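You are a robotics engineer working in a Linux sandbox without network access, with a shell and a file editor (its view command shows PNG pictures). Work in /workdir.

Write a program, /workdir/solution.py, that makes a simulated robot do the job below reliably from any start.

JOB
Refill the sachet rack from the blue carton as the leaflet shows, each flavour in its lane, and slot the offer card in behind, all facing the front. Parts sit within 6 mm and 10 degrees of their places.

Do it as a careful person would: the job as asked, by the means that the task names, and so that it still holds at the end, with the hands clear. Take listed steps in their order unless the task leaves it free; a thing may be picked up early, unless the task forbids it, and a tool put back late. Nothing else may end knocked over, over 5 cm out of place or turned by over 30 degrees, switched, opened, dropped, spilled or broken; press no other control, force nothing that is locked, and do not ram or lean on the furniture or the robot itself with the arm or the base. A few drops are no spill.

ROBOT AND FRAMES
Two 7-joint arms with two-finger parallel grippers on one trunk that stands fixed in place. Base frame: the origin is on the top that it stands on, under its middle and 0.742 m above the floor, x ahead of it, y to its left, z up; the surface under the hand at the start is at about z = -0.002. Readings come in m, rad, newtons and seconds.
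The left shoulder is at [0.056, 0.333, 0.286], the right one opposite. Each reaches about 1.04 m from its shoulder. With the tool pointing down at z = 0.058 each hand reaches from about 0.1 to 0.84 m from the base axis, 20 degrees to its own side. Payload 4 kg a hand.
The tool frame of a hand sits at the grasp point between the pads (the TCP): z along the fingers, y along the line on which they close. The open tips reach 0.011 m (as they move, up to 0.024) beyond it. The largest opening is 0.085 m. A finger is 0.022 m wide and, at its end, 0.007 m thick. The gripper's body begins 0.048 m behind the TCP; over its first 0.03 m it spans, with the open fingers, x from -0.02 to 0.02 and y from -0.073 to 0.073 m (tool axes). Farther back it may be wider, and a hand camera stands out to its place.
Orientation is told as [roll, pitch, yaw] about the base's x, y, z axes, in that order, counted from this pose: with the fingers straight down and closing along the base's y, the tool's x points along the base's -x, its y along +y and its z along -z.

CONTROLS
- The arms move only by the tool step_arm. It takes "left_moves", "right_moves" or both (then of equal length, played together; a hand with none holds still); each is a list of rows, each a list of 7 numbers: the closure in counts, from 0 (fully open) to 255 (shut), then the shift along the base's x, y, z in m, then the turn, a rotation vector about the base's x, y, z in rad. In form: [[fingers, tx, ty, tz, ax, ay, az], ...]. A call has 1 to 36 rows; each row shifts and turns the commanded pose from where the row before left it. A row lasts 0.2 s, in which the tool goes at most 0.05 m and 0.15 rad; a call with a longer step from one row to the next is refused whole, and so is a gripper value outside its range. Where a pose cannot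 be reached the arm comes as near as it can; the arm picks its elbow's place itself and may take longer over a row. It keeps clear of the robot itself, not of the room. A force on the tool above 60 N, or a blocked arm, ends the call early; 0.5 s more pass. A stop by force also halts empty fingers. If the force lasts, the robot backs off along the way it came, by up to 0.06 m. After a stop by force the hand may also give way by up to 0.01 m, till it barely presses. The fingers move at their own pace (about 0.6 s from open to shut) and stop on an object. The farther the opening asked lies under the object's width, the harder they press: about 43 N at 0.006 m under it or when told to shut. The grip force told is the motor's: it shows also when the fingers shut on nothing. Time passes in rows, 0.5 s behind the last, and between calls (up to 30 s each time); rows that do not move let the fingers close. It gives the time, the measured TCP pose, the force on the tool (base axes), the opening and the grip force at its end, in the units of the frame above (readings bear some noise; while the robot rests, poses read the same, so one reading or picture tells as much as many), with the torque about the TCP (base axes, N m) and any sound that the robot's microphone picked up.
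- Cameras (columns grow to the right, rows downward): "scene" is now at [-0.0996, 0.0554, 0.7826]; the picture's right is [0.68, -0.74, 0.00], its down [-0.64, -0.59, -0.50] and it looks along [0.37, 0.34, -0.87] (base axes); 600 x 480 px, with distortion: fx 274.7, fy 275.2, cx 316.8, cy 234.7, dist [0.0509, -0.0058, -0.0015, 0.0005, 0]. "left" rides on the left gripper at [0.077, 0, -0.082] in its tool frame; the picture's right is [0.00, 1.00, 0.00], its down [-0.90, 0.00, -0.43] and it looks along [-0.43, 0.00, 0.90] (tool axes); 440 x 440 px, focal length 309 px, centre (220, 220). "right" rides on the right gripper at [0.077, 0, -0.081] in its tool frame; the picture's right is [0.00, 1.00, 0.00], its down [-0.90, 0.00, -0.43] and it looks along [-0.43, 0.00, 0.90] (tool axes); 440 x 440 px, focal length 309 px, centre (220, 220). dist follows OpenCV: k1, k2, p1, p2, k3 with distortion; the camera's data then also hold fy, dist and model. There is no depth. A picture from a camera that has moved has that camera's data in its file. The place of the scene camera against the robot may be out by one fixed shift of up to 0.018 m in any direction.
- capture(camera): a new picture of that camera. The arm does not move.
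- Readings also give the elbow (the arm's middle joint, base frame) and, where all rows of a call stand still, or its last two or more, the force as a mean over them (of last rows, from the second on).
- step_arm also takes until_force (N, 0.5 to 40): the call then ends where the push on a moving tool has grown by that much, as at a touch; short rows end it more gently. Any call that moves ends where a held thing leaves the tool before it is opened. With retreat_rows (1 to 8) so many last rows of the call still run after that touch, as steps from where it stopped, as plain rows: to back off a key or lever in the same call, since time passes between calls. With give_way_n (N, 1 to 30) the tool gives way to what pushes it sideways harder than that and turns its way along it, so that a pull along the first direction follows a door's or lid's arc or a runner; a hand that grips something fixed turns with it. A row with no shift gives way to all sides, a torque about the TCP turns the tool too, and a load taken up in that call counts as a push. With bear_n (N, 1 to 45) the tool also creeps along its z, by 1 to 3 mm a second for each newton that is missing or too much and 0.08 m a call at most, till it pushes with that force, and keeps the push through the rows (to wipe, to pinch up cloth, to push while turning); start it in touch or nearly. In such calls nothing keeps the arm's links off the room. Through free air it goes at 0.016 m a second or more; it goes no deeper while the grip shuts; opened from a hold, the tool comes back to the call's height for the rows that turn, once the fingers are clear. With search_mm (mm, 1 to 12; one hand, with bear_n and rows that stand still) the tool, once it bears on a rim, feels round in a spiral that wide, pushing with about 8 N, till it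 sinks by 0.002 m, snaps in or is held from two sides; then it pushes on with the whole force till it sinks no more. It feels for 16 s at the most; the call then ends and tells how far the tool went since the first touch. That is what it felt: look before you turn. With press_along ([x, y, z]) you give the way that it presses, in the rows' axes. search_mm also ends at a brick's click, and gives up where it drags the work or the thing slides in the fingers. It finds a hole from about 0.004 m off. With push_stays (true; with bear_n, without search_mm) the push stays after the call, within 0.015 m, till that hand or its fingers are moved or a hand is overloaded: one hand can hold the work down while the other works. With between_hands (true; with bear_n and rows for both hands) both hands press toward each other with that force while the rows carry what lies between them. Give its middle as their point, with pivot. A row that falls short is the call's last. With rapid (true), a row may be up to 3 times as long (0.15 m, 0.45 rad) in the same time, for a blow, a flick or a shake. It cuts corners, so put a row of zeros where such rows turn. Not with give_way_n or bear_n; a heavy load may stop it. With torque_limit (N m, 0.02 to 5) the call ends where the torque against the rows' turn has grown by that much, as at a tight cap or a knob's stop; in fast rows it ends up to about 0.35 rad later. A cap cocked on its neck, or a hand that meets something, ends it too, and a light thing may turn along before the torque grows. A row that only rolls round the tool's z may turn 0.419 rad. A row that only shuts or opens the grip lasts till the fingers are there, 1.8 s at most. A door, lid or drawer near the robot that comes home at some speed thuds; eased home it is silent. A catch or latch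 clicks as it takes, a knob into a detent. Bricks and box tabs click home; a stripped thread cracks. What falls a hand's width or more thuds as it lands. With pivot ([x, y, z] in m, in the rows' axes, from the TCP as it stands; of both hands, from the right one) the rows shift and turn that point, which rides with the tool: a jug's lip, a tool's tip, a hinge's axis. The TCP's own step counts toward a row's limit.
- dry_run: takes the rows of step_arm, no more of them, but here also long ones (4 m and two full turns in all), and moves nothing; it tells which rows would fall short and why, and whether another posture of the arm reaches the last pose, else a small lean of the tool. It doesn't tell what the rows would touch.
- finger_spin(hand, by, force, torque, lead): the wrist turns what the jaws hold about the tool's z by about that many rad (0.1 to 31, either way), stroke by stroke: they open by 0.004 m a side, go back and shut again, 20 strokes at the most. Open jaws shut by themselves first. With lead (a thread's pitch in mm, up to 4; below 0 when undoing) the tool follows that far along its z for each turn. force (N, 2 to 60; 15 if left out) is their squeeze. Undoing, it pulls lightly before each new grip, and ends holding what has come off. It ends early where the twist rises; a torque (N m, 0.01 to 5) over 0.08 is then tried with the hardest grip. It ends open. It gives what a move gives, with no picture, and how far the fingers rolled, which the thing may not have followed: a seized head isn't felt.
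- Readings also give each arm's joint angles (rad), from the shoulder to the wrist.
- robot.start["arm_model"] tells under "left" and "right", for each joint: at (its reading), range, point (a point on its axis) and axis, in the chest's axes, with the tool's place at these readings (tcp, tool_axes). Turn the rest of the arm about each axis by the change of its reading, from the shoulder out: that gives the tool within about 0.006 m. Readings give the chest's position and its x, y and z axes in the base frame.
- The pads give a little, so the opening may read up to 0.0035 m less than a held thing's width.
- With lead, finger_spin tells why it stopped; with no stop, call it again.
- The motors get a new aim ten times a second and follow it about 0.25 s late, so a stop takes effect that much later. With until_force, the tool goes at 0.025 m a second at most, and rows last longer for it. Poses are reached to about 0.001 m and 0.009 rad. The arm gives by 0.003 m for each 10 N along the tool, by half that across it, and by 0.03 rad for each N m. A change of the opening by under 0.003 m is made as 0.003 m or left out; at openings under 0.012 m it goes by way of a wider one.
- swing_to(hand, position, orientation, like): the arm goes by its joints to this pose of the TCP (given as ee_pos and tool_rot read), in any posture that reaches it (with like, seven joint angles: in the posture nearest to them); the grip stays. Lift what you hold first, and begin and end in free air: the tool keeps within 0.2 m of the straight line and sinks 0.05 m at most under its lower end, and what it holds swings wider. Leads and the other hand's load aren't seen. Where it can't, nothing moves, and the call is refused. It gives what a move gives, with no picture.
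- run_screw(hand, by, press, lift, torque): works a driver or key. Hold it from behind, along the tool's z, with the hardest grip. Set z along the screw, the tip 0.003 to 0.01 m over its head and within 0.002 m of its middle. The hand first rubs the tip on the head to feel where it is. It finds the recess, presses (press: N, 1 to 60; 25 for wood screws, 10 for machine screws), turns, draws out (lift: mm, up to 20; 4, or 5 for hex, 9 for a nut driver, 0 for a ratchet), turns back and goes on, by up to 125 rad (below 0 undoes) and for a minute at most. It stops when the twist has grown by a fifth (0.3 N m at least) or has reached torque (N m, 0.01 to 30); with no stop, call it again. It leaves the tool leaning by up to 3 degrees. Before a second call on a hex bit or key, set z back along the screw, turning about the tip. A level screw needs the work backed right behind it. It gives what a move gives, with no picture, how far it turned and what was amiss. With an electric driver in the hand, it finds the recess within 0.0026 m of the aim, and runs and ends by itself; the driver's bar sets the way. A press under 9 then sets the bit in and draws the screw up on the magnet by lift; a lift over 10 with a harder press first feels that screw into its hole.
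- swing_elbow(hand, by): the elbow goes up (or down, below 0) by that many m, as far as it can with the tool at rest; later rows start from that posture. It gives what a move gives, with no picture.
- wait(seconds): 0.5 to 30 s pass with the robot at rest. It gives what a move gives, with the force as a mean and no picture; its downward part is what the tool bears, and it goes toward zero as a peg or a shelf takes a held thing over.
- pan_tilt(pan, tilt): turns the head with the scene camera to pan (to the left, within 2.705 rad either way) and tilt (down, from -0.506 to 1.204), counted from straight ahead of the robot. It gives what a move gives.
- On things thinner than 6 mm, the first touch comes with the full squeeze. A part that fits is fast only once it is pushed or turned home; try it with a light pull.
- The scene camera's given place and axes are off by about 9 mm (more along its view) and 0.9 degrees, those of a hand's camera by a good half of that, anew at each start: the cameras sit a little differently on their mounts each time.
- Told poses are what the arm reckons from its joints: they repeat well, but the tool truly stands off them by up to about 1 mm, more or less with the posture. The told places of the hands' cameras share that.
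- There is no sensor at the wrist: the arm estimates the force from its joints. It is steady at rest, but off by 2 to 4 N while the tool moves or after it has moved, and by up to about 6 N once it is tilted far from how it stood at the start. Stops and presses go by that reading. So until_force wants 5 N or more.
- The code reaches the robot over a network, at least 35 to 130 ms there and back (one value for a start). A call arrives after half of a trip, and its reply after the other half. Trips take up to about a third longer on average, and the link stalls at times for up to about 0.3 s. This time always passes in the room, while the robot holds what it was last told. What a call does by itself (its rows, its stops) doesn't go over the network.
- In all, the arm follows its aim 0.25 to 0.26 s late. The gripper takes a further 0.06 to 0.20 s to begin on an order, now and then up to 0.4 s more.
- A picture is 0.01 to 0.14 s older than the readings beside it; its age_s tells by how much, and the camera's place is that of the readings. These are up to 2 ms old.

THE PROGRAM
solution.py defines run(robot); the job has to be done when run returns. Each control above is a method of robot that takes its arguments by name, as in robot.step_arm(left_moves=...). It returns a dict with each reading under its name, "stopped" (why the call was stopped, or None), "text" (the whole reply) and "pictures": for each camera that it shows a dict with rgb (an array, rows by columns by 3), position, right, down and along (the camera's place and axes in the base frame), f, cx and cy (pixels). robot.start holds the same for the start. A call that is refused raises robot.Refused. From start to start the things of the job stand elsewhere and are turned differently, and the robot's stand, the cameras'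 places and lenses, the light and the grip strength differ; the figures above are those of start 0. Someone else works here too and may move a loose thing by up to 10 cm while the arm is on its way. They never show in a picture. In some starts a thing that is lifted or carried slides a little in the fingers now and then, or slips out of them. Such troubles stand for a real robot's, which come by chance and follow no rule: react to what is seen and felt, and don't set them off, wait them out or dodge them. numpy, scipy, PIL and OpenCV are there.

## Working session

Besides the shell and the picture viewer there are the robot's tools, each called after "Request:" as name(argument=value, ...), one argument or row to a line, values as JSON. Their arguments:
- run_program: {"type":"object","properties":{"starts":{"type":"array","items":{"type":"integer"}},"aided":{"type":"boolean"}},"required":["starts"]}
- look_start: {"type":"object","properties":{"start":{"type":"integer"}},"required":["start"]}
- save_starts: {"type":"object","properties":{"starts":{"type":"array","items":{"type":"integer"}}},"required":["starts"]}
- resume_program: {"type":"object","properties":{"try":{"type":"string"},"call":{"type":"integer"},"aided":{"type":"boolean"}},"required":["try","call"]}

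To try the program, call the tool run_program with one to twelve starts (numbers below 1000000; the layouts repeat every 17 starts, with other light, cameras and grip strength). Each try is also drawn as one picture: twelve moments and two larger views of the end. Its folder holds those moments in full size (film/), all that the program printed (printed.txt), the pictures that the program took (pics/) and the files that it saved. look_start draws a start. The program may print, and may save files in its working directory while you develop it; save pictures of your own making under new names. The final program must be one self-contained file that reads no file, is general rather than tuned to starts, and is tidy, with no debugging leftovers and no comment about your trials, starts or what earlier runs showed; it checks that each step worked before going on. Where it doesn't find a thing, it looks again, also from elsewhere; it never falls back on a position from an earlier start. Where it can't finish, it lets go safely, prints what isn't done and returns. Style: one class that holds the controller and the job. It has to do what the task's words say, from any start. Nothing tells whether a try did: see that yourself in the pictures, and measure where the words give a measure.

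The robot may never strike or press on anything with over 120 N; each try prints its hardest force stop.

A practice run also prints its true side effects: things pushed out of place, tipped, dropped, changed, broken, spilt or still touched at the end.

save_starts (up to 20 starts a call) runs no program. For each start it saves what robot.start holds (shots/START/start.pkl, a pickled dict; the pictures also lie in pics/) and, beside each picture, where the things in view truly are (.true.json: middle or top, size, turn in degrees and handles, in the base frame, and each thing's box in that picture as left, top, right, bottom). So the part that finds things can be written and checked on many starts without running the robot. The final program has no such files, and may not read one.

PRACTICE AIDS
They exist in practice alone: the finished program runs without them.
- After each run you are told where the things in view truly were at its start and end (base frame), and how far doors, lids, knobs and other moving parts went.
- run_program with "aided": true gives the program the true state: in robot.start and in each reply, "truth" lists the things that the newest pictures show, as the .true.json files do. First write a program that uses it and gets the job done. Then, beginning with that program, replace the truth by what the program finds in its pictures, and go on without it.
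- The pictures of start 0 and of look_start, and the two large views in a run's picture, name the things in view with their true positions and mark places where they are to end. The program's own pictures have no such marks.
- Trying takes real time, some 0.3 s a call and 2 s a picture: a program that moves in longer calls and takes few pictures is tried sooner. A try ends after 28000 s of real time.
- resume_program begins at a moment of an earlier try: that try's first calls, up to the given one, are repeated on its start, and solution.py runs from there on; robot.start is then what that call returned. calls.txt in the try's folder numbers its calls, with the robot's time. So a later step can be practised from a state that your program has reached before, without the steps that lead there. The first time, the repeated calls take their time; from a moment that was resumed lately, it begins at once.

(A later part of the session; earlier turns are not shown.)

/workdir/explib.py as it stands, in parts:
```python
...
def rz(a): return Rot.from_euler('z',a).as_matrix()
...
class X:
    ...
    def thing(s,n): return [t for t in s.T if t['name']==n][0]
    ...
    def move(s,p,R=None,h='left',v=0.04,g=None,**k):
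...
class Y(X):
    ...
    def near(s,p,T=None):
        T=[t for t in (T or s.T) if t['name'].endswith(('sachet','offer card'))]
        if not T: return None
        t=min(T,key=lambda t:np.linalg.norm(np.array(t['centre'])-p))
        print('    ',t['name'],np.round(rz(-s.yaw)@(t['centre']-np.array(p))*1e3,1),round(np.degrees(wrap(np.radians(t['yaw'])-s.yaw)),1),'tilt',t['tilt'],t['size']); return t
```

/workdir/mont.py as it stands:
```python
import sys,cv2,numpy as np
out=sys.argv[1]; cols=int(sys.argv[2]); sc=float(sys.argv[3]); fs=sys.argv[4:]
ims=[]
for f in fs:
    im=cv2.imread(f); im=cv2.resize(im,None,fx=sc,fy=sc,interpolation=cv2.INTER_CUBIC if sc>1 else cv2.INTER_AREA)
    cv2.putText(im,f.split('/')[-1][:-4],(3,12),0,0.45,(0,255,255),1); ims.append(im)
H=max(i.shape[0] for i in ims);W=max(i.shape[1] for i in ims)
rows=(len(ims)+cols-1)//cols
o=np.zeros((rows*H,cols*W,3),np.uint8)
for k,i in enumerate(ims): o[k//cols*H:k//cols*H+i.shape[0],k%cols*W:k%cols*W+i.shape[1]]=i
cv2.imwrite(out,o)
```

```bash
cd /workdir && sed -n '4,44p' runs/004_start0/printed.txt | sed 's/ \[0.076, 0.017, 0.123\]//; s/ q .*//; s/biscuit sachet//'; P=runs/004_start0/pics; python3 mont.py v/a.png 4 1 $(ls $P/*left.png | sed -n '2,9p;14,17p')
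```

```text
go 8.7 err [-0.1 -0.6 -0.2] [-0.002, 0.0] 0.001 F [0.2, 0.2, 0.3] w 0.0317 0.0
     lime  [  0.5   0.1 -46. ] 0.0 tilt 0
g190 9.7 err [-0.  -0.6 -0.3] [-0.002, 0.002] 0.001 F [0.4, -0.3, 0.5] w 0.0216 0.0
g200 11.0 err [-0.1 -0.6 -0.3] [-0.002, 0.002] 0.001 F [0.5, -0.3, 0.4] w 0.0187 0.1
g210 12.2 err [-0.  -0.6 -0.3] [-0.002, 0.002] 0.001 F [0.7, -0.3, 0.6] w 0.0156 2.9
g220 13.4 err [-0.  -0.5  0. ] [0.0, 0.002] 0.001 F [1.1, -0.2, 1.0] w 0.0127 14.1
     lime  [ -0.1   0.9 -46. ] 0.0 tilt 0
go 15.0 err [-0.3 -0.3  0. ] [-0.002, 0.002] 0.001 F [1.7, -1.1, -0.5] w 0.0127 14.2
     lime  [  0.5   0.1 -46. ] 0.0 tilt 0
     lime  [  0.5   0.1 -46. ] 0.0 tilt 0
go 16.6 err [-0.7 -0.1  0.9] [0.0, 0.002] 0.001 F [1.0, 0.5, -1.3] w 0.0127 14.8
go 18.4 err [-0.5 -0.2  0.4] [-0.007, 0.004] -0.005 F [2.5, 2.5, -1.1] w 0.0127 14.4
go 19.7 err [-0.3 -0.1 -0.3] [-0.005, 0.0] -0.003 F [2.1, -1.1, 0.3] w 0.0127 14.4
     lime  [ -0.5  -0.2 -46. ] 0.0 tilt 0
go 22.8 err [-0.3 -0.   2.1] [-0.005, 0.0] -0.003 F [1.2, -0.8, 3.4] w 0.0127 15.0
     lime  [ -0.5  -0.2 -44. ] 0.0 tilt 0
go 23.9 err [-0.7 -0.   0.5] [-0.005, 0.0] 0.005 F [1.6, 1.1, -1.8] w 0.0252 0.0
     lime  [  0.   -1.1 -48. ] 0.0 tilt 0
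go 25.7 err [-0.3  0.3  0.3] [-0.004, 0.002] 0.005 F [2.1, 1.8, -0.1] w 0.0252 0.1
     lime  [ -0.5  -0.2 -48. ] 0.0 tilt 0
go 26.9 err [-0.4  0.1  1. ] [-0.004, 0.002] 0.005 F [1.1, 1.9, -2.2] w 0.0252 0.1
go 28.6 err [-0.5  0.4 -0.2] [0.002, -0.004] 0.001 F [1.2, 2.1, 2.0] w 0.0312 0.0
go 30.6 err [-0.4 -0.  -0.1] [0.002, 0.0] 0.001 F [2.6, 1.1, 1.3] w 0.0312 0.0
     lime  [ -0.3   0.4 -56. ] 0.0 tilt 0
g190 31.7 err [-0.3 -0.2 -0.1] [0.002, 0.0] 0.001 F [2.5, 1.0, 1.0] w 0.0211 0.1
g200 32.9 err [-0.3 -0.2 -0.1] [0.002, 0.0] 0.001 F [2.4, 1.0, 1.0] w 0.0185 0.1
g210 34.2 err [-0.4 -0.1 -0.2] [0.002, 0.0] 0.001 F [2.5, 1.0, 1.1] w 0.0175 0.3
g220 35.1 err [-0.4 -0.2 -0.2] [0.002, 0.0] 0.001 F [2.3, 1.0, 1.9] w 0.0139 7.9
g230 36.1 err [-0.4 -0.1 -0.2] [0.002, 0.0] 0.001 F [2.5, 1.1, 1.1] w 0.0125 21.6
     lime  [ -0.3   0.4 -56. ] 0.0 tilt 0
go 37.7 err [-0.2 -0.   0.8] [0.0, 0.0] 0.001 F [3.6, -0.5, -0.5] w 0.0125 21.1
     lime  [ -0.3   0.4 -55. ] 0.0 tilt 0
     lime  [ -0.3   0.4 -55. ] 0.0 tilt 0
go 39.2 err [-0.3 -0.2  1. ] [0.002, -0.001] 0.001 F [2.5, 0.3, -2.3] w 0.0125 20.7
go 41.1 err [-0.7 -0.1  0.5] [-0.002, 0.0] -0.002 F [2.8, -0.1, -0.1] w 0.0125 20.5
go 42.2 err [ 0.1  0.3 -0.4] [0.0, 0.001] -0.002 F [1.1, -1.2, 0.0] w 0.0125 20.6
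     lime  [ -0.8   0.3 -56. ] 0.0 tilt 0
go 45.4 err [ 0.2 -0.   1.9] [-0.002, 0.0] -0.002 F [1.0, -1.7, 4.2] w 0.0125 20.4
     lime  [ -0.8   0.3 -54. ] 0.0 tilt 0
go 46.4 err [-0.  -0.2  0.5] [-0.002, 0.0] -0.002 F [1.7, -1.5, 0.7] w 0.0257 0.0
     lime  [ -0.8   0.3 -58. ] 0.0 tilt 0
```

View /workdir/v/a.png

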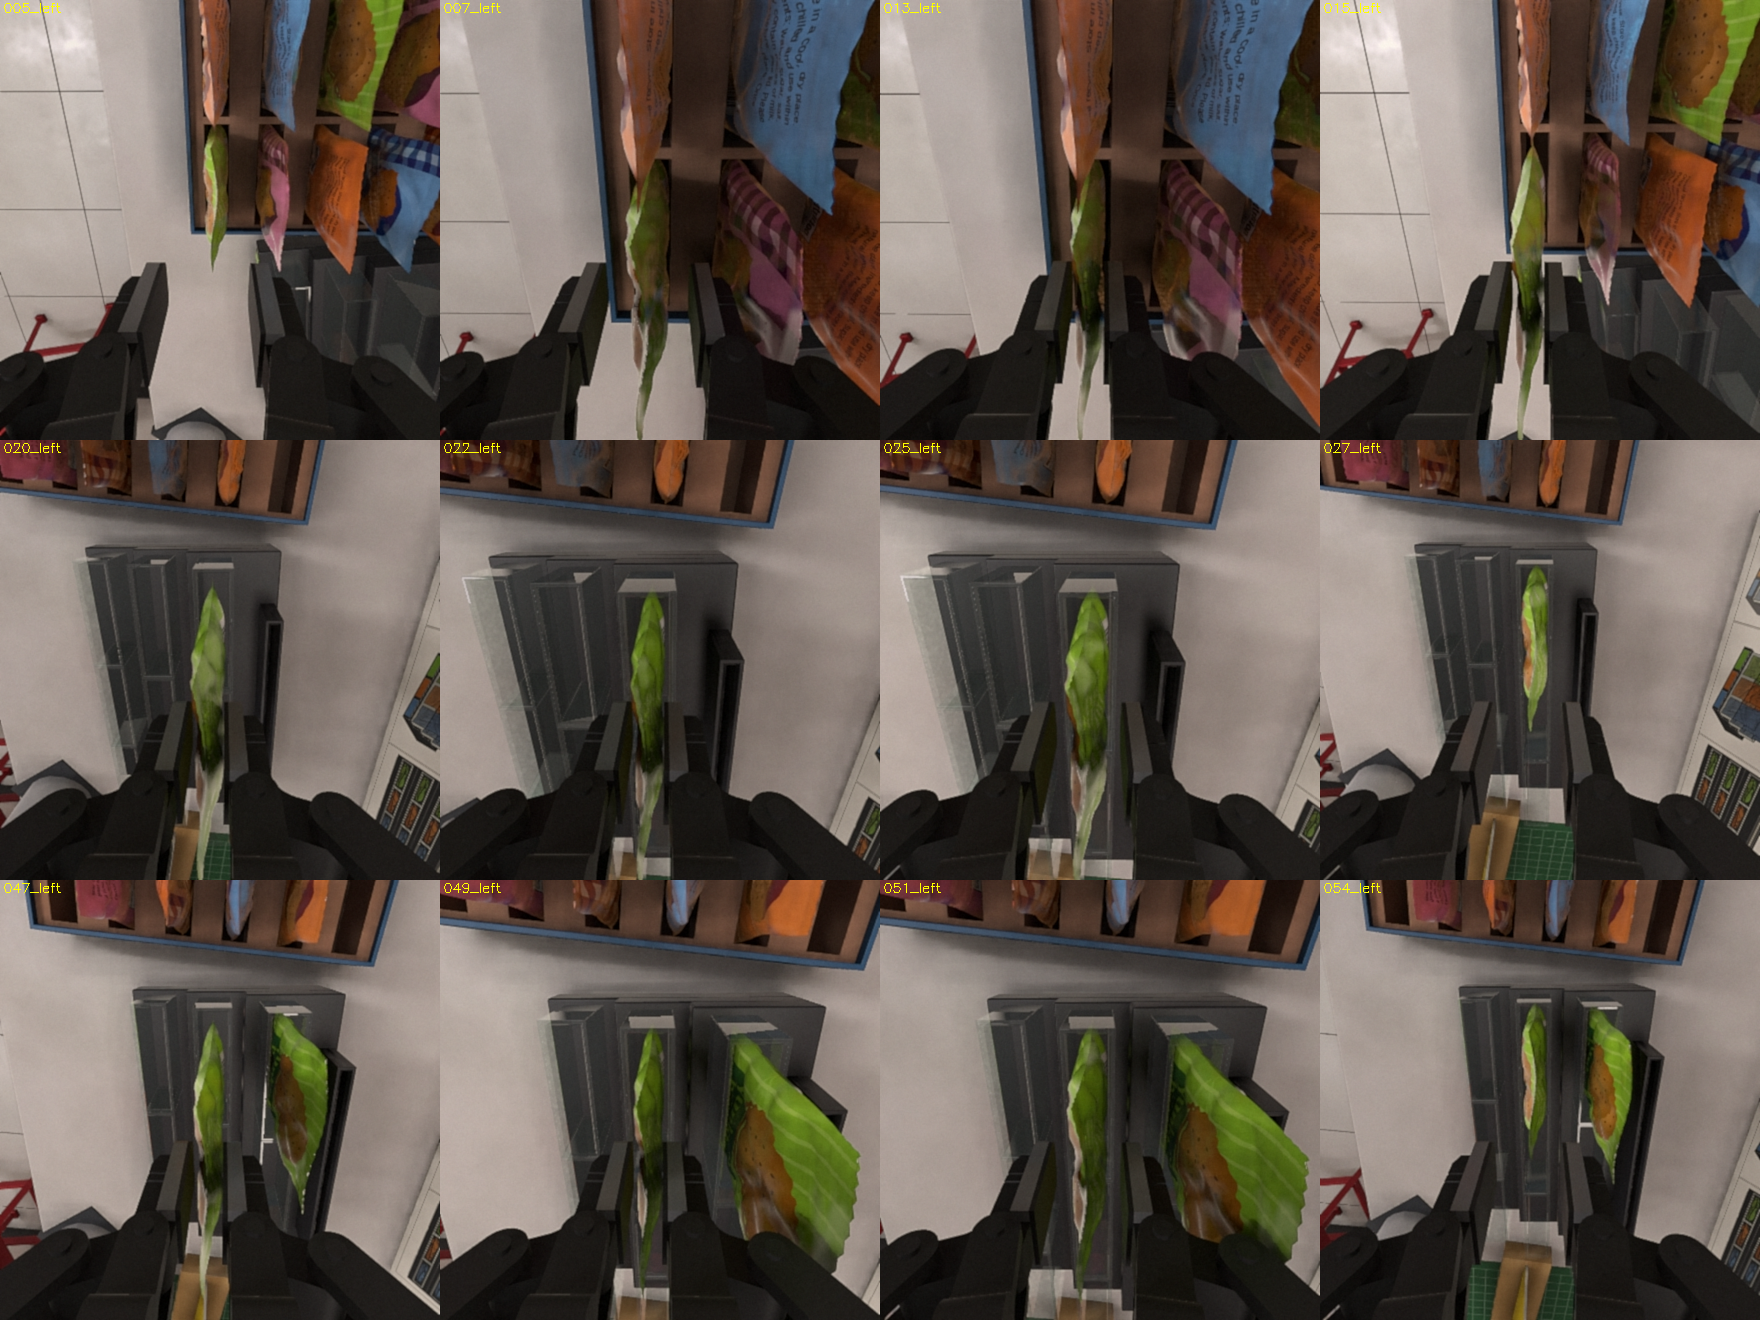

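```bash
cd /workdir && cat > e4.py <<'E'
import builtins
def print(*a):
    with open('log.txt','a') as f: builtins.print(*a,file=f)
class Z(Y):
    known={}; rel=None; held=None
    def go(s,*a,**k):
        l=super().go(*a,**k); s.upd(l); return l
    def cap(s,c='left'):
        r=s.r.capture(camera=c); s.upd(r)
    def upd(s,l):
        s.T=l['truth']
        for t in s.T:
            if t['name'].endswith(('sachet','offer card')): continue
            o=s.known.get(t['name'])
            if o and (np.linalg.norm(np.subtract(o['centre'],t['centre']))>.002 or abs(o['yaw']-t['yaw'])>1): print('EVENT moved',l['time'] if 'time' in l else '',t['name'],o['centre'],o['yaw'],t['centre'],t['yaw'])
            s.known[t['name']]=t
        if s.held is not None:
            t=s.near(s.p+[0,0,s.held])
    def frame(s,n):
        t=s.known[n]; return np.array(t['centre'][:2]+[t['foot_top_z'][0]]),np.radians(t['yaw'])
def run(robot):
    x=Z(robot); x.known={}; x.upd(robot.start)
    x.move([0.25,-0.12,0.42],h='right')
    x.go(x.p*[1,1,0]+[0,0,.34])
    up=lambda z:np.array([0,0,z])
    plan=[(-.043,.1,1),(.043,-.02,1),(-.043,-.06,1),(-.043,-.02,0),(-.043,-.1,0),(-.043,.06,0),(.043,-.1,0),(.043,.06,0),(.043,.02,0)]
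    depth=.038
    for i,(sx,sy,fl) in enumerate(plan):
        lx,ly,lz=(i%3-1)*.087,.034-.046*(i//3),.07-.02*(i//3)
        print('SACHET',i)
        for k in range(2):
            C,ca=x.frame('blue refill carton'); S=C+rz(ca)@[sx,sy,.127-depth+.024]
            x.go(S*[1,1,0]+up(.27-.07*k),ca,g=165)
            if k==0 and i==0: x.cap()
        x.go(S,v=.02); x.near(S)
        x.go(S,g=222); x.held=-.0475
        x.go(S+up(.07),v=.02); x.go(S+up(.21))
        for k in range(2):
            K,ka=x.frame('sachet rack'); D=K+rz(ka)@[lx,ly,lz+.123-depth+.024]
            l=x.go(D*[1,1,0]+up(x.p[2]) if k==0 else D+up(.07),ka+fl*np.pi)
        if l['left_grasp_force']<2:
            print('EVENT lost'); x.cap(); x.cap('scene'); x.held=None; x.go(D*[1,1,0]+up(.33)); continue
        x.go(D,v=.01,until_force=7)
        x.go(x.p,g=180); x.held=None
        x.go(D*[1,1,0]+up(.27),v=.025); x.near(D+up(-.0475))
    print('CARD')
    K,ka=x.frame('sachet rack')
    x.go(K+rz(ka)@[.12,0,.33],ka); x.cap()
    for k in range(2):
        t=x.thing('offer card'); ha=np.radians(t['yaw']); H=np.array(t['centre'])+rz(ha)@[0,.0015,.1-.035+.024]
        x.go(H+up(.08),ha)
    x.go(H,v=.02); x.go(H,g=255); x.held=-.089
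    x.go(H+up(.05),v=.02); x.cap(); x.go(H+up(.22))
    for k in range(2):
        K,ka=x.frame('sachet rack'); D=K+rz(ka)@[0,.074,.07+.2-.035+.024]
        x.go(D*[1,1,0]+up(x.p[2]) if k==0 else D+up(.06),ka); x.cap()
    x.go(D-up(.02),v=.01,until_force=7); x.cap(); x.go(x.p,g=200); x.held=None; x.go(x.p+up(.08)); x.cap(); x.near(D-up(.089))
E
cat explib.py e4.py > solution.py
```

```text
(no output)
```

Request:
run_program(
  starts=[0,1,2,3,4,5,6,7,8,9,10,11],
  aided=true,
)

```text
start 0: the program ran to its end; ended at 217 s after 120 calls; force stops 0; side effects: none; picture: runs/005_start0/film.png
truly, at the start (base frame, m): sachet rack middle [0.339, 0.402, 0.059], turned -123.0 degrees; corn cracker sachet middle [0.417, 0.717, 0.063], turned -129.0 degrees; lime biscuit sachet middle [0.363, 0.65, 0.063], turned -129.0 degrees; sea salt cracker sachet middle [0.448, 0.692, 0.063], turned 51.0 degrees; lime biscuit sachet middle [0.48, 0.667, 0.063], turned -129.0 degrees; corn cracker sachet middle [0.426, 0.6, 0.063], turned 51.0 degrees; sea salt cracker sachet middle [0.457, 0.575, 0.063], turned -129.0 degrees; sea salt cracker sachet middle [0.542, 0.617, 0.063], turned -129.0 degrees; corn cracker sachet middle [0.488, 0.55, 0.063], turned -129.0 degrees; lime biscuit sachet middle [0.573, 0.592, 0.063], turned 51.0 degrees; offer card middle [0.124, 0.149, 0.104], turned -133.0 degrees; plum cracker sachet middle [0.395, 0.625, 0.063], turned -129.0 degrees; sachet rack leaflet middle [0.596, 0.181, 0.13], turned -124.0 degrees; blue refill carton middle [0.468, 0.621, 0.029], turned -129.0 degrees; plum cracker sachet middle [0.511, 0.642, 0.063], turned -129.0 degrees; card holder middle [0.123, 0.15, 0.013], turned -133.0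 degrees
truly, at the end (base frame, m): sachet rack middle [0.339, 0.402, 0.059], turned -123.0 degrees; corn cracker sachet middle [0.328, 0.409, 0.109], turned -123.0 degrees; lime biscuit sachet middle [0.338, 0.507, 0.089], turned -123.0 degrees; sea salt cracker sachet middle [0.322, 0.313, 0.129], turned -123.0 degrees; lime biscuit sachet middle [0.375, 0.483, 0.109], turned -123.0 degrees; corn cracker sachet middle [0.367, 0.384, 0.129], turned -123.0 degrees; sea salt cracker sachet middle [0.244, 0.36, 0.089], turned -123.0 degrees; sea salt cracker sachet middle [0.281, 0.336, 0.109], turned -123.0 degrees; corn cracker sachet middle [0.29, 0.434, 0.089], turned -123.0 degrees; lime biscuit sachet middle [0.412, 0.456, 0.129], turned -123.0 degrees; offer card middle [0.401, 0.361, 0.168], turned -123.0 degrees; sachet rack leaflet middle [0.596, 0.181, 0.13], turned -124.0 degrees; plum cracker sachet middle [0.395, 0.625, 0.063], turned -129.0 degrees; plum cracker sachet middle [0.511, 0.642, 0.063], turned -129.0 degrees; blue refill carton middle [0.468, 0.621, 0.029], turned -129.0 degrees

start 1: the program ran to its end; ended at 215 s after 120 calls; force stops 0; side effects: none; picture: runs/005_start1/film.png
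truly, at the start (base frame, m): sachet rack middle [0.296, 0.449, 0.057], turned -138.0 degrees; corn cracker sachet middle [0.415, 0.739, 0.061], turned -132.0 degrees; lime biscuit sachet middle [0.357, 0.675, 0.061], turned -132.0 degrees; sea salt cracker sachet middle [0.444, 0.712, 0.061], turned 48.0 degrees; lime biscuit sachet middle [0.474, 0.685, 0.061], turned -132.0 degrees; corn cracker sachet middle [0.416, 0.621, 0.061], turned 48.0 degrees; sea salt cracker sachet middle [0.446, 0.595, 0.061], turned -132.0 degrees; sea salt cracker sachet middle [0.533, 0.632, 0.061], turned -132.0 degrees; corn cracker sachet middle [0.476, 0.568, 0.061], turned -132.0 degrees; lime biscuit sachet middle [0.563, 0.605, 0.061], turned 48.0 degrees; offer card middle [0.117, 0.194, 0.102], turned -123.0 degrees; plum cracker sachet middle [0.387, 0.648, 0.061], turned -132.0 degrees; plum cracker sachet middle [0.504, 0.659, 0.061], turned -132.0 degrees; blue refill carton middle [0.46, 0.64, 0.027], turned -132.0 degrees; sachet rack leaflet middle [0.611, 0.242, 0.128], turned -111.0 degrees; card holder middle [0.115, 0.195, 0.011], turned -123.0 degrees
truly, at the end (base frame, m): sachet rack middle [0.296, 0.449, 0.057], turned -138.0 degrees; corn cracker sachet middle [0.288, 0.459, 0.107], turned -138.0 degrees; lime biscuit sachet middle [0.322, 0.55, 0.087], turned -138.0 degrees; sea salt cracker sachet middle [0.251, 0.365, 0.127], turned -138.0 degrees; lime biscuit sachet middle [0.352, 0.517, 0.107], turned -138.0 degrees; corn cracker sachet middle [0.319, 0.426, 0.127], turned -138.0 degrees; sea salt cracker sachet middle [0.192, 0.433, 0.087], turned -138.0 degrees; sea salt cracker sachet middle [0.224, 0.4, 0.107], turned -138.0 degrees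; corn cracker sachet middle [0.257, 0.492, 0.087], turned -138.0 degrees; lime biscuit sachet middle [0.383, 0.483, 0.127], turned -138.0 degrees; offer card middle [0.346, 0.392, 0.166], turned -138.0 degrees; plum cracker sachet middle [0.387, 0.648, 0.061], turned -132.0 degrees; sachet rack leaflet middle [0.611, 0.242, 0.128], turned -111.0 degrees; blue refill carton middle [0.46, 0.64, 0.027], turned -132.0 degrees; plum cracker sachet middle [0.504, 0.658, 0.061], turned -132.0 degrees

start 2: the program ran to its end; ended at 212 s after 120 calls; force stops 0; side effects: none; picture: runs/005_start2/film.png
truly, at the start (base frame, m): sachet rack middle [0.349, 0.399, 0.057], turned -125.0 degrees; corn cracker sachet middle [0.403, 0.746, 0.061], turned -126.0 degrees; lime biscuit sachet middle [0.352, 0.677, 0.061], turned -126.0 degrees; sea salt cracker sachet middle [0.435, 0.723, 0.061], turned 54.0 degrees; lime biscuit sachet middle [0.467, 0.699, 0.061], turned -126.0 degrees; corn cracker sachet middle [0.416, 0.63, 0.061], turned 54.0 degrees; sea salt cracker sachet middle [0.449, 0.606, 0.061], turned -126.0 degrees; sea salt cracker sachet middle [0.532, 0.651, 0.061], turned -126.0 degrees; corn cracker sachet middle [0.481, 0.582, 0.061], turned -126.0 degrees; lime biscuit sachet middle [0.564, 0.628, 0.061], turned 54.0 degrees; offer card middle [0.183, 0.166, 0.102], turned -110.0 degrees; sachet rack leaflet middle [0.58, 0.178, 0.128], turned -120.0 degrees; plum cracker sachet middle [0.384, 0.653, 0.061], turned -126.0 degrees; card holder middle [0.181, 0.166, 0.011], turned -110.0 degrees; plum cracker sachet middle [0.5, 0.675, 0.061], turned -126.0 degrees; blue refill carton middle [0.458, 0.652, 0.027], turned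 -126.0 degrees
truly, at the end (base frame, m): sachet rack middle [0.349, 0.399, 0.057], turned -125.0 degrees; corn cracker sachet middle [0.339, 0.408, 0.107], turned -125.0 degrees; lime biscuit sachet middle [0.352, 0.504, 0.087], turned -125.0 degrees; sea salt cracker sachet middle [0.324, 0.308, 0.127], turned -125.0 degrees; lime biscuit sachet middle [0.389, 0.478, 0.107], turned -125.0 degrees; corn cracker sachet middle [0.375, 0.379, 0.127], turned -125.0 degrees; sea salt cracker sachet middle [0.251, 0.361, 0.087], turned -125.0 degrees; sea salt cracker sachet middle [0.287, 0.335, 0.107], turned -125.0 degrees; corn cracker sachet middle [0.301, 0.433, 0.087], turned -125.0 degrees; lime biscuit sachet middle [0.426, 0.45, 0.127], turned -125.0 degrees; offer card middle [0.412, 0.355, 0.166], turned -125.0 degrees; sachet rack leaflet middle [0.58, 0.178, 0.128], turned -120.0 degrees; plum cracker sachet middle [0.384, 0.653, 0.061], turned -126.0 degrees; blue refill carton middle [0.458, 0.652, 0.027], turned -126.0 degrees; plum cracker sachet middle [0.5, 0.675, 0.061], turned -126.0 degrees; card holder middle [0.183, 0.166, 0.011], turned -110.0 degrees

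start 3: the program crashed; ended at 195 s after 108 calls; force stops 1, the hardest at 61 N; side effects: wj offer card is still touched; picture: runs/005_start3/film.png
truly, at the start (base frame, m): sachet rack middle [0.437, 0.376, 0.055], turned -138.0 degrees; corn cracker sachet middle [0.642, 0.647, 0.06], turned -148.0 degrees; lime biscuit sachet middle [0.569, 0.601, 0.06], turned -148.0 degrees; sea salt cracker sachet middle [0.663, 0.613, 0.06], turned 32.0 degrees; lime biscuit sachet middle [0.684, 0.58, 0.06], turned -148.0 degrees; corn cracker sachet middle [0.612, 0.534, 0.06], turned 32.0 degrees; sea salt cracker sachet middle [0.633, 0.5, 0.06], turned -148.0 degrees; sea salt cracker sachet middle [0.727, 0.512, 0.06], turned -148.0 degrees; corn cracker sachet middle [0.655, 0.466, 0.06], turned -148.0 degrees; lime biscuit sachet middle [0.749, 0.478, 0.06], turned 32.0 degrees; offer card middle [0.188, 0.182, 0.1], turned -168.0 degrees; sachet rack leaflet middle [0.521, 0.016, 0.127], turned -128.0 degrees; plum cracker sachet middle [0.59, 0.567, 0.06], turned -148.0 degrees; card holder middle [0.187, 0.184, 0.009], turned -168.0 degrees; blue refill carton middle [0.659, 0.54, 0.025], turned -148.0 degrees; plum cracker sachet middle [0.706, 0.546, 0.06], turned -148.0 degrees
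truly, at the end (base frame, m): sachet rack middle [0.437, 0.376, 0.055], turned -138.0 degrees; corn cracker sachet middle [0.427, 0.385, 0.106], turned -138.0 degrees; lime biscuit sachet middle [0.462, 0.476, 0.086], turned -138.0 degrees; sea salt cracker sachet middle [0.394, 0.294, 0.126], turned -138.0 degrees; lime biscuit sachet middle [0.492, 0.443, 0.106], turned -138.0 degrees; sea salt cracker sachet middle [0.332, 0.36, 0.086], turned -138.0 degrees; sea salt cracker sachet middle [0.364, 0.328, 0.106], turned -138.0 degrees; corn cracker sachet middle [0.397, 0.418, 0.086], turned -138.0 degrees; lime biscuit sachet middle [0.758, 0.481, 0.06], turned 33.0 degrees; offer card middle [0.188, 0.18, 0.1], turned -168.0 degrees; card holder middle [0.188, 0.18, 0.009], turned -168.0 degrees; sachet rack leaflet middle [0.521, 0.016, 0.127], turned -128.0 degrees; duster middle [-0.175, -0.022, 0.014], its own corners [[-0.2, -0.024, -0.003], [-0.176, -0.141, -0.003], [-0.056, 0.071, 0.0], [-0.269, 0.102, -0.001]], 37% lying open
Traceback (most recent call last):
  File "solution.py", line 116, in run
    x.go(H,v=.02); x.go(H,g=255); x.held=-.089
                   ~~~~^^^^^^^^^
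  File "solution.py", line 71, in go
    l=super().go(*a,**k); s.upd(l); return l
                          ~~~~~^^^
  File "solution.py", line 79, in upd
    if o and (np.linalg.norm(np.subtract(o['centre'],t['centre']))>.002 or abs(o['yaw']-t['yaw'])>1): print('EVENT moved',l['time'] if 'time' in l else '',t['name'],o['centre'],o['yaw'],t['centre'],t['yaw'])
                                                                               ~^^^^^^^
KeyError: 'yaw'

start 4: the program ran to its end; ended at 211 s after 120 calls; force stops 0; side effects: none; picture: runs/005_start4/film.png
truly, at the start (base frame, m): sachet rack middle [0.322, 0.37, 0.055], turned -131.0 degrees; corn cracker sachet middle [0.497, 0.66, 0.059], turned -140.0 degrees; lime biscuit sachet middle [0.431, 0.605, 0.059], turned -140.0 degrees; sea salt cracker sachet middle [0.522, 0.629, 0.059], turned 40.0 degrees; lime biscuit sachet middle [0.548, 0.599, 0.059], turned -140.0 degrees; corn cracker sachet middle [0.482, 0.544, 0.059], turned 40.0 degrees; sea salt cracker sachet middle [0.507, 0.513, 0.059], turned -140.0 degrees; sea salt cracker sachet middle [0.599, 0.537, 0.059], turned -140.0 degrees; corn cracker sachet middle [0.533, 0.482, 0.059], turned -140.0 degrees; lime biscuit sachet middle [0.625, 0.506, 0.059], turned 40.0 degrees; offer card middle [0.079, 0.193, 0.1], turned -149.0 degrees; sachet rack leaflet middle [0.515, 0.065, 0.126], turned -149.0 degrees; plum cracker sachet middle [0.456, 0.574, 0.059], turned -140.0 degrees; plum cracker sachet middle [0.573, 0.568, 0.059], turned -140.0 degrees; blue refill carton middle [0.528, 0.556, 0.025], turned -140.0 degrees; card holder middle [0.078, 0.195, 0.009], turned -149.0 degrees
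truly, at the end (base frame, m): sachet rack middle [0.322, 0.37, 0.055], turned -131.0 degrees; corn cracker sachet middle [0.311, 0.379, 0.105], turned -131.0 degrees; lime biscuit sachet middle [0.335, 0.474, 0.085], turned -130.0 degrees; sea salt cracker sachet middle [0.523, 0.63, 0.059], turned 40.0 degrees; lime biscuit sachet middle [0.369, 0.445, 0.105], turned -131.0 degrees; corn cracker sachet middle [0.345, 0.348, 0.125], turned -131.0 degrees; sea salt cracker sachet middle [0.221, 0.344, 0.085], turned -131.0 degrees; sea salt cracker sachet middle [0.255, 0.312, 0.105], turned -131.0 degrees; corn cracker sachet middle [0.278, 0.408, 0.085], turned -131.0 degrees; lime biscuit sachet middle [0.403, 0.414, 0.125], turned -131.0 degrees; offer card middle [0.377, 0.321, 0.164], turned -131.0 degrees; sachet rack leaflet middle [0.515, 0.065, 0.126], turned -149.0 degrees; plum cracker sachet middle [0.456, 0.574, 0.059], turned -140.0 degrees; blue refill carton middle [0.527, 0.556, 0.025], turned -140.0 degrees; plum cracker sachet middle [0.573, 0.568, 0.059], turned -140.0 degrees

start 5: the program crashed; ended at 204 s after 108 calls; force stops 0; side effects: wj offer card is still touched; picture: runs/005_start5/film.png
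truly, at the start (base frame, m): sachet rack middle [0.33, 0.409, 0.055], turned -130.0 degrees; corn cracker sachet middle [0.386, 0.731, 0.059], turned -125.0 degrees; lime biscuit sachet middle [0.337, 0.66, 0.059], turned -125.0 degrees; sea salt cracker sachet middle [0.419, 0.708, 0.059], turned 55.0 degrees; lime biscuit sachet middle [0.452, 0.685, 0.059], turned -125.0 degrees; corn cracker sachet middle [0.403, 0.614, 0.059], turned 55.0 degrees; sea salt cracker sachet middle [0.436, 0.591, 0.059], turned -125.0 degrees; sea salt cracker sachet middle [0.518, 0.639, 0.059], turned -125.0 degrees; corn cracker sachet middle [0.469, 0.569, 0.059], turned -125.0 degrees; lime biscuit sachet middle [0.551, 0.616, 0.059], turned 55.0 degrees; offer card middle [0.091, 0.161, 0.1], turned -111.0 degrees; sachet rack leaflet middle [0.537, 0.112, 0.126], turned -110.0 degrees; plum cracker sachet middle [0.37, 0.637, 0.059], turned -125.0 degrees; plum cracker sachet middle [0.485, 0.662, 0.059], turned -125.0 degrees; blue refill carton middle [0.444, 0.638, 0.025], turned -125.0 degrees
truly, at the end (base frame, m): sachet rack middle [0.33, 0.409, 0.055], turned -130.0 degrees; corn cracker sachet middle [0.319, 0.418, 0.105], turned -130.0 degrees; lime biscuit sachet middle [0.342, 0.514, 0.085], turned -130.0 degrees; sea salt cracker sachet middle [0.298, 0.321, 0.125], turned -130.0 degrees; lime biscuit sachet middle [0.375, 0.484, 0.105], turned -130.0 degrees; corn cracker sachet middle [0.355, 0.386, 0.125], turned -130.0 degrees; sea salt cracker sachet middle [0.23, 0.379, 0.085], turned -130.0 degrees; sea salt cracker sachet middle [0.167, 0.518, 0.002], turned 24.0 degrees; corn cracker sachet middle [0.286, 0.446, 0.085], turned -130.0 degrees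; lime biscuit sachet middle [0.411, 0.453, 0.125], turned -130.0 degrees; offer card middle [0.092, 0.161, 0.1], turned -111.0 degrees; card holder middle [0.091, 0.161, 0.009], turned -111.0 degrees; duster middle [-0.106, -0.203, 0.014], its own corners [[-0.13, -0.214, -0.004], [-0.061, -0.313, -0.004], [-0.033, -0.071, -0.001], [-0.241, -0.125, -0.002]], 37% lying open
Traceback (most recent call last):
  File "solution.py", line 116, in run
    x.go(H,v=.02); x.go(H,g=255); x.held=-.089
                   ~~~~^^^^^^^^^
  File "solution.py", line 71, in go
    l=super().go(*a,**k); s.upd(l); return l
                          ~~~~~^^^
  File "solution.py", line 79, in upd
    if o and (np.linalg.norm(np.subtract(o['centre'],t['centre']))>.002 or abs(o['yaw']-t['yaw'])>1): print('EVENT moved',l['time'] if 'time' in l else '',t['name'],o['centre'],o['yaw'],t['centre'],t['yaw'])
                                                                               ~^^^^^^^
KeyError: 'yaw'

start 6: the program ran to its end; ended at 210 s after 120 calls; force stops 0; side effects: none; picture: runs/005_start6/film.png
truly, at the start (base frame, m): sachet rack middle [0.326, 0.354, 0.053], turned -136.0 degrees; corn cracker sachet middle [0.446, 0.677, 0.058], turned -137.0 degrees; lime biscuit sachet middle [0.382, 0.619, 0.058], turned -137.0 degrees; sea salt cracker sachet middle [0.473, 0.648, 0.058], turned 43.0 degrees; lime biscuit sachet middle [0.5, 0.618, 0.058], turned -137.0 degrees; corn cracker sachet middle [0.437, 0.56, 0.058], turned 43.0 degrees; sea salt cracker sachet middle [0.464, 0.531, 0.058], turned -137.0 degrees; sea salt cracker sachet middle [0.554, 0.56, 0.058], turned -137.0 degrees; corn cracker sachet middle [0.491, 0.501, 0.058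], turned -137.0 degrees; lime biscuit sachet middle [0.581, 0.53, 0.058], turned 43.0 degrees; offer card middle [0.116, 0.168, 0.098], turned -123.0 degrees; sachet rack leaflet middle [0.557, 0.136, 0.125], turned -125.0 degrees; plum cracker sachet middle [0.41, 0.589, 0.058], turned -137.0 degrees; plum cracker sachet middle [0.527, 0.589, 0.058], turned -137.0 degrees; blue refill carton middle [0.482, 0.575, 0.023], turned -137.0 degrees; card holder middle [0.114, 0.169, 0.007], turned -123.0 degrees
truly, at the end (base frame, m): sachet rack middle [0.326, 0.354, 0.053], turned -136.0 degrees; corn cracker sachet middle [0.317, 0.365, 0.104], turned -136.0 degrees; lime biscuit sachet middle [0.349, 0.457, 0.084], turned -136.0 degrees; sea salt cracker sachet middle [0.285, 0.27, 0.124], turned -136.0 degrees; lime biscuit sachet middle [0.378, 0.425, 0.104], turned -136.0 degrees; corn cracker sachet middle [0.35, 0.332, 0.124], turned -136.0 degrees; sea salt cracker sachet middle [0.224, 0.336, 0.084], turned -136.0 degrees; sea salt cracker sachet middle [0.255, 0.302, 0.104], turned -136.0 degrees; corn cracker sachet middle [0.286, 0.397, 0.084], turned -136.0 degrees; lime biscuit sachet middle [0.411, 0.393, 0.124], turned -136.0 degrees; offer card middle [0.379, 0.299, 0.162], turned -136.0 degrees; sachet rack leaflet middle [0.557, 0.136, 0.125], turned -125.0 degrees; plum cracker sachet middle [0.409, 0.59, 0.058], turned -137.0 degrees; plum cracker sachet middle [0.527, 0.59, 0.058], turned -137.0 degrees; blue refill carton middle [0.481, 0.575, 0.023], turned -137.0 degrees

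start 7: the program ran to its end; ended at 216 s after 120 calls; force stops 0; side effects: none; picture: runs/005_start7/film.png
truly, at the start (base frame, m): sachet rack middle [0.304, 0.375, 0.057], turned -117.0 degrees; corn cracker sachet middle [0.362, 0.742, 0.061], turned -122.0 degrees; lime biscuit sachet middle [0.316, 0.67, 0.061], turned -122.0 degrees; sea salt cracker sachet middle [0.395, 0.721, 0.061], turned 58.0 degrees; lime biscuit sachet middle [0.429, 0.7, 0.061], turned -122.0 degrees; corn cracker sachet middle [0.383, 0.627, 0.061], turned 58.0 degrees; sea salt cracker sachet middle [0.417, 0.606, 0.061], turned -122.0 degrees; sea salt cracker sachet middle [0.497, 0.657, 0.061], turned -122.0 degrees; corn cracker sachet middle [0.451, 0.584, 0.061], turned -122.0 degrees; lime biscuit sachet middle [0.531, 0.635, 0.061], turned 58.0 degrees; offer card middle [0.13, 0.157, 0.102], turned -136.0 degrees; plum cracker sachet middle [0.349, 0.648, 0.061], turned -122.0 degrees; sachet rack leaflet middle [0.525, 0.179, 0.128], turned -124.0 degrees; plum cracker sachet middle [0.463, 0.678, 0.061], turned -122.0 degrees; blue refill carton middle [0.423, 0.653, 0.027], turned -122.0 degrees; card holder middle [0.128, 0.159, 0.011], turned -136.0 degrees
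truly, at the end (base frame, m): sachet rack middle [0.304, 0.375, 0.057], turned -117.0 degrees; corn cracker sachet middle [0.292, 0.381, 0.107], turned -117.0 degrees; lime biscuit sachet middle [0.292, 0.479, 0.087], turned -117.0 degrees; sea salt cracker sachet middle [0.295, 0.279, 0.127], turned -117.0 degrees; lime biscuit sachet middle [0.331, 0.458, 0.107], turned -117.0 degrees; corn cracker sachet middle [0.333, 0.358, 0.127], turned -117.0 degrees; sea salt cracker sachet middle [0.213, 0.323, 0.087], turned -117.0 degrees; sea salt cracker sachet middle [0.253, 0.304, 0.107], turned -117.0 degrees; corn cracker sachet middle [0.253, 0.4, 0.087], turned -117.0 degrees; lime biscuit sachet middle [0.372, 0.436, 0.127], turned -117.0 degrees; offer card middle [0.369, 0.341, 0.166], turned -117.0 degrees; sachet rack leaflet middle [0.525, 0.179, 0.128], turned -124.0 degrees

start 8: the program ran to its end; ended at 222 s after 120 calls; force stops 0; side effects: none; picture: runs/005_start8/film.png
truly, at the start (base frame, m): sachet rack middle [0.326, 0.389, 0.056], turned -152.0 degrees; corn cracker sachet middle [0.398, 0.732, 0.06], turned -127.0 degrees; lime biscuit sachet middle [0.346, 0.664, 0.06], turned -127.0 degrees; sea salt cracker sachet middle [0.429, 0.708, 0.06], turned 53.0 degrees; lime biscuit sachet middle [0.461, 0.684, 0.06], turned -127.0 degrees; corn cracker sachet middle [0.409, 0.615, 0.06], turned 53.0 degrees; sea salt cracker sachet middle [0.441, 0.591, 0.06], turned -127.0 degrees; sea salt cracker sachet middle [0.525, 0.635, 0.06], turned -127.0 degrees; corn cracker sachet middle [0.473, 0.567, 0.06], turned -127.0 degrees; lime biscuit sachet middle [0.557, 0.611, 0.06], turned 53.0 degrees; offer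 card middle [0.14, 0.148, 0.101], turned -137.0 degrees; sachet rack leaflet middle [0.567, 0.141, 0.127], turned -147.0 degrees; plum cracker sachet middle [0.377, 0.639, 0.06], turned -127.0 degrees; card holder middle [0.138, 0.15, 0.01], turned -137.0 degrees; blue refill carton middle [0.451, 0.637, 0.026], turned -127.0 degrees; plum cracker sachet middle [0.493, 0.659, 0.06], turned -127.0 degrees
truly, at the end (base frame, m): sachet rack middle [0.326, 0.389, 0.056], turned -152.0 degrees; corn cracker sachet middle [0.32, 0.402, 0.106], turned -152.0 degrees; lime biscuit sachet middle [0.377, 0.482, 0.086], turned -152.0 degrees; sea salt cracker sachet middle [0.282, 0.323, 0.145], turned -152.0 degrees; lime biscuit sachet middle [0.397, 0.442, 0.106], turned -152.0 degrees; corn cracker sachet middle [0.343, 0.363, 0.126], turned -152.0 degrees; sea salt cracker sachet middle [0.223, 0.4, 0.086], turned -152.0 degrees; sea salt cracker sachet middle [0.244, 0.36, 0.106], turned -152.0 degrees; corn cracker sachet middle [0.299, 0.44, 0.086], turned -152.0 degrees; lime biscuit sachet middle [0.419, 0.402, 0.126], turned -152.0 degrees; offer card middle [0.361, 0.323, 0.165], turned -152.0 degrees; sachet rack leaflet middle [0.567, 0.141, 0.127], turned -147.0 degrees; plum cracker sachet middle [0.377, 0.639, 0.06], turned -127.0 degrees; card holder middle [0.14, 0.147, 0.01], turned -137.0 degrees

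start 9: the program ran to its end; ended at 223 s after 120 calls; force stops 0; side effects: none; picture: runs/005_start9/film.png
truly, at the start (base frame, m): sachet rack middle [0.267, 0.464, 0.059], turned -133.0 degrees; corn cracker sachet middle [0.369, 0.791, 0.063], turned -126.0 degrees; lime biscuit sachet middle [0.318, 0.721, 0.063], turned -126.0 degrees; sea salt cracker sachet middle [0.401, 0.767, 0.063], turned 54.0 degrees; lime biscuit sachet middle [0.433, 0.743, 0.063], turned -126.0 degrees; corn cracker sachet middle [0.382, 0.674, 0.063], turned 54.0 degrees; sea salt cracker sachet middle [0.415, 0.65, 0.063], turned -126.0 degrees; sea salt cracker sachet middle [0.498, 0.696, 0.063], turned -126.0 degrees; corn cracker sachet middle [0.447, 0.627, 0.063], turned -126.0 degrees; lime biscuit sachet middle [0.53, 0.672, 0.063], turned 54.0 degrees; offer card middle [0.116, 0.233, 0.104], turned -124.0 degrees; plum cracker sachet middle [0.35, 0.698, 0.063], turned -126.0 degrees; sachet rack leaflet middle [0.575, 0.245, 0.13], turned -128.0 degrees; plum cracker sachet middle [0.466, 0.72, 0.063], turned -126.0 degrees; blue refill carton middle [0.424, 0.697, 0.029], turned -126.0 degrees
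truly, at the end (base frame, m): sachet rack middle [0.267, 0.464, 0.059], turned -133.0 degrees; corn cracker sachet middle [0.258, 0.473, 0.109], turned -133.0 degrees; lime biscuit sachet middle [0.285, 0.568, 0.089], turned -133.0 degrees; sea salt cracker sachet middle [0.231, 0.377, 0.129], turned -133.0 degrees; lime biscuit sachet middle [0.317, 0.536, 0.109], turned -133.0 degrees; corn cracker sachet middle [0.29, 0.441, 0.129], turned -133.0 degrees; sea salt cracker sachet middle [0.166, 0.44, 0.089], turned -133.0 degrees; sea salt cracker sachet middle [0.2, 0.408, 0.109], turned -133.0 degrees; corn cracker sachet middle [0.224, 0.504, 0.089], turned -133.0 degrees; lime biscuit sachet middle [0.349, 0.504, 0.129], turned -133.0 degrees; offer card middle [0.322, 0.411, 0.168], turned -133.0 degrees; sachet rack leaflet middle [0.575, 0.245, 0.13], turned -128.0 degrees; plum cracker sachet middle [0.35, 0.698, 0.063], turned -126.0 degrees; card holder middle [0.115, 0.234, 0.013], turned -124.0 degrees

start 10: the program ran to its end; ended at 216 s after 120 calls; force stops 0; side effects: none; picture: runs/005_start10/film.png
truly, at the start (base frame, m): sachet rack middle [0.429, 0.331, 0.06], turned -155.0 degrees; corn cracker sachet middle [0.585, 0.634, 0.064], turned -147.0 degrees; lime biscuit sachet middle [0.513, 0.587, 0.064], turned -147.0 degrees; sea salt cracker sachet middle [0.606, 0.601, 0.064], turned 33.0 degrees; lime biscuit sachet middle [0.628, 0.567, 0.064], turned -147.0 degrees; corn cracker sachet middle [0.556, 0.52, 0.064], turned 33.0 degrees; sea salt cracker sachet middle [0.578, 0.487, 0.064], turned -147.0 degrees; sea salt cracker sachet middle [0.672, 0.5, 0.064], turned -147.0 degrees; corn cracker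 sachet middle [0.6, 0.453, 0.064], turned -147.0 degrees; lime biscuit sachet middle [0.694, 0.467, 0.064], turned 33.0 degrees; offer card middle [0.123, 0.207, 0.105], turned -142.0 degrees; plum cracker sachet middle [0.534, 0.554, 0.064], turned -147.0 degrees; sachet rack leaflet middle [0.601, 0.111, 0.132], turned -129.0 degrees; blue refill carton middle [0.603, 0.527, 0.03], turned -147.0 degrees; plum cracker sachet middle [0.65, 0.534, 0.064], turned -147.0 degrees; card holder middle [0.122, 0.209, 0.014], turned -142.0 degrees
truly, at the end (base frame, m): sachet rack middle [0.429, 0.331, 0.06], turned -155.0 degrees; corn cracker sachet middle [0.423, 0.343, 0.11], turned -155.0 degrees; lime biscuit sachet middle [0.483, 0.421, 0.09], turned -155.0 degrees; sea salt cracker sachet middle [0.363, 0.264, 0.13], turned -155.0 degrees; lime biscuit sachet middle [0.502, 0.381, 0.11], turned -155.0 degrees; corn cracker sachet middle [0.443, 0.302, 0.13], turned -155.0 degrees; sea salt cracker sachet middle [0.326, 0.347, 0.09], turned -155.0 degrees; sea salt cracker sachet middle [0.345, 0.307, 0.11], turned -155.0 degrees; corn cracker sachet middle [0.405, 0.384, 0.09], turned -155.0 degrees; lime biscuit sachet middle [0.522, 0.338, 0.131], turned -155.0 degrees; offer card middle [0.46, 0.265, 0.169], turned -155.0 degrees; sachet rack leaflet middle [0.601, 0.111, 0.132], turned -129.0 degrees; plum cracker sachet middle [0.535, 0.553, 0.064], turned -147.0 degrees; plum cracker sachet middle [0.651, 0.533, 0.064], turned -147.0 degrees; blue refill carton middle [0.604, 0.527, 0.03], turned -147.0 degrees

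start 11: the program ran to its end; ended at 213 s after 120 calls; force stops 0; side effects: none; picture: runs/005_start11/film.png
truly, at the start (base frame, m): sachet rack middle [0.358, 0.355, 0.053], turned -139.0 degrees; corn cracker sachet middle [0.486, 0.667, 0.058], turned -141.0 degrees; lime biscuit sachet middle [0.419, 0.613, 0.058], turned -141.0 degrees; sea salt cracker sachet middle [0.511, 0.636, 0.058], turned 39.0 degrees; lime biscuit sachet middle [0.537, 0.605, 0.058], turned -141.0 degrees; corn cracker sachet middle [0.47, 0.551, 0.058], turned 39.0 degrees; sea salt cracker sachet middle [0.495, 0.52, 0.058], turned -141.0 degrees; sea salt cracker sachet middle [0.587, 0.543, 0.058], turned -141.0 degrees; corn cracker sachet middle [0.52, 0.489, 0.058], turned -141.0 degrees; lime biscuit sachet middle [0.612, 0.512, 0.058], turned 39.0 degrees; offer card middle [0.091, 0.17, 0.098], turned -160.0 degrees; sachet rack leaflet middle [0.466, 0.054, 0.125], turned -128.0 degrees; plum cracker sachet middle [0.445, 0.582, 0.058], turned -141.0 degrees; plum cracker sachet middle [0.562, 0.574, 0.058], turned -141.0 degrees; blue refill carton middle [0.516, 0.562, 0.023], turned -141.0 degrees; card holder middle [0.09, 0.172, 0.007], turned -160.0 degrees
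truly, at the end (base frame, m): sachet rack middle [0.358, 0.355, 0.053], turned -139.0 degrees; corn cracker sachet middle [0.349, 0.365, 0.104], turned -139.0 degrees; lime biscuit sachet middle [0.385, 0.456, 0.084], turned -139.0 degrees; sea salt cracker sachet middle [0.312, 0.273, 0.124], turned -139.0 degrees; lime biscuit sachet middle [0.415, 0.422, 0.104], turned -139.0 degrees; corn cracker sachet middle [0.379, 0.33, 0.124], turned -139.0 degrees; sea salt cracker sachet middle [0.255, 0.343, 0.084], turned -139.0 degrees; sea salt cracker sachet middle [0.283, 0.309, 0.104], turned -139.0 degrees; corn cracker sachet middle [0.321, 0.4, 0.084], turned -139.0 degrees; lime biscuit sachet middle [0.445, 0.387, 0.124], turned -139.0 degrees; offer card middle [0.408, 0.298, 0.162], turned -139.0 degrees; sachet rack leaflet middle [0.466, 0.054, 0.125], turned -128.0 degrees; plum cracker sachet middle [0.445, 0.582, 0.058], turned -141.0 degrees; plum cracker sachet middle [0.562, 0.574, 0.058], turned -141.0 degrees; blue refill carton middle [0.516, 0.562, 0.023], turned -141.0 degrees
```

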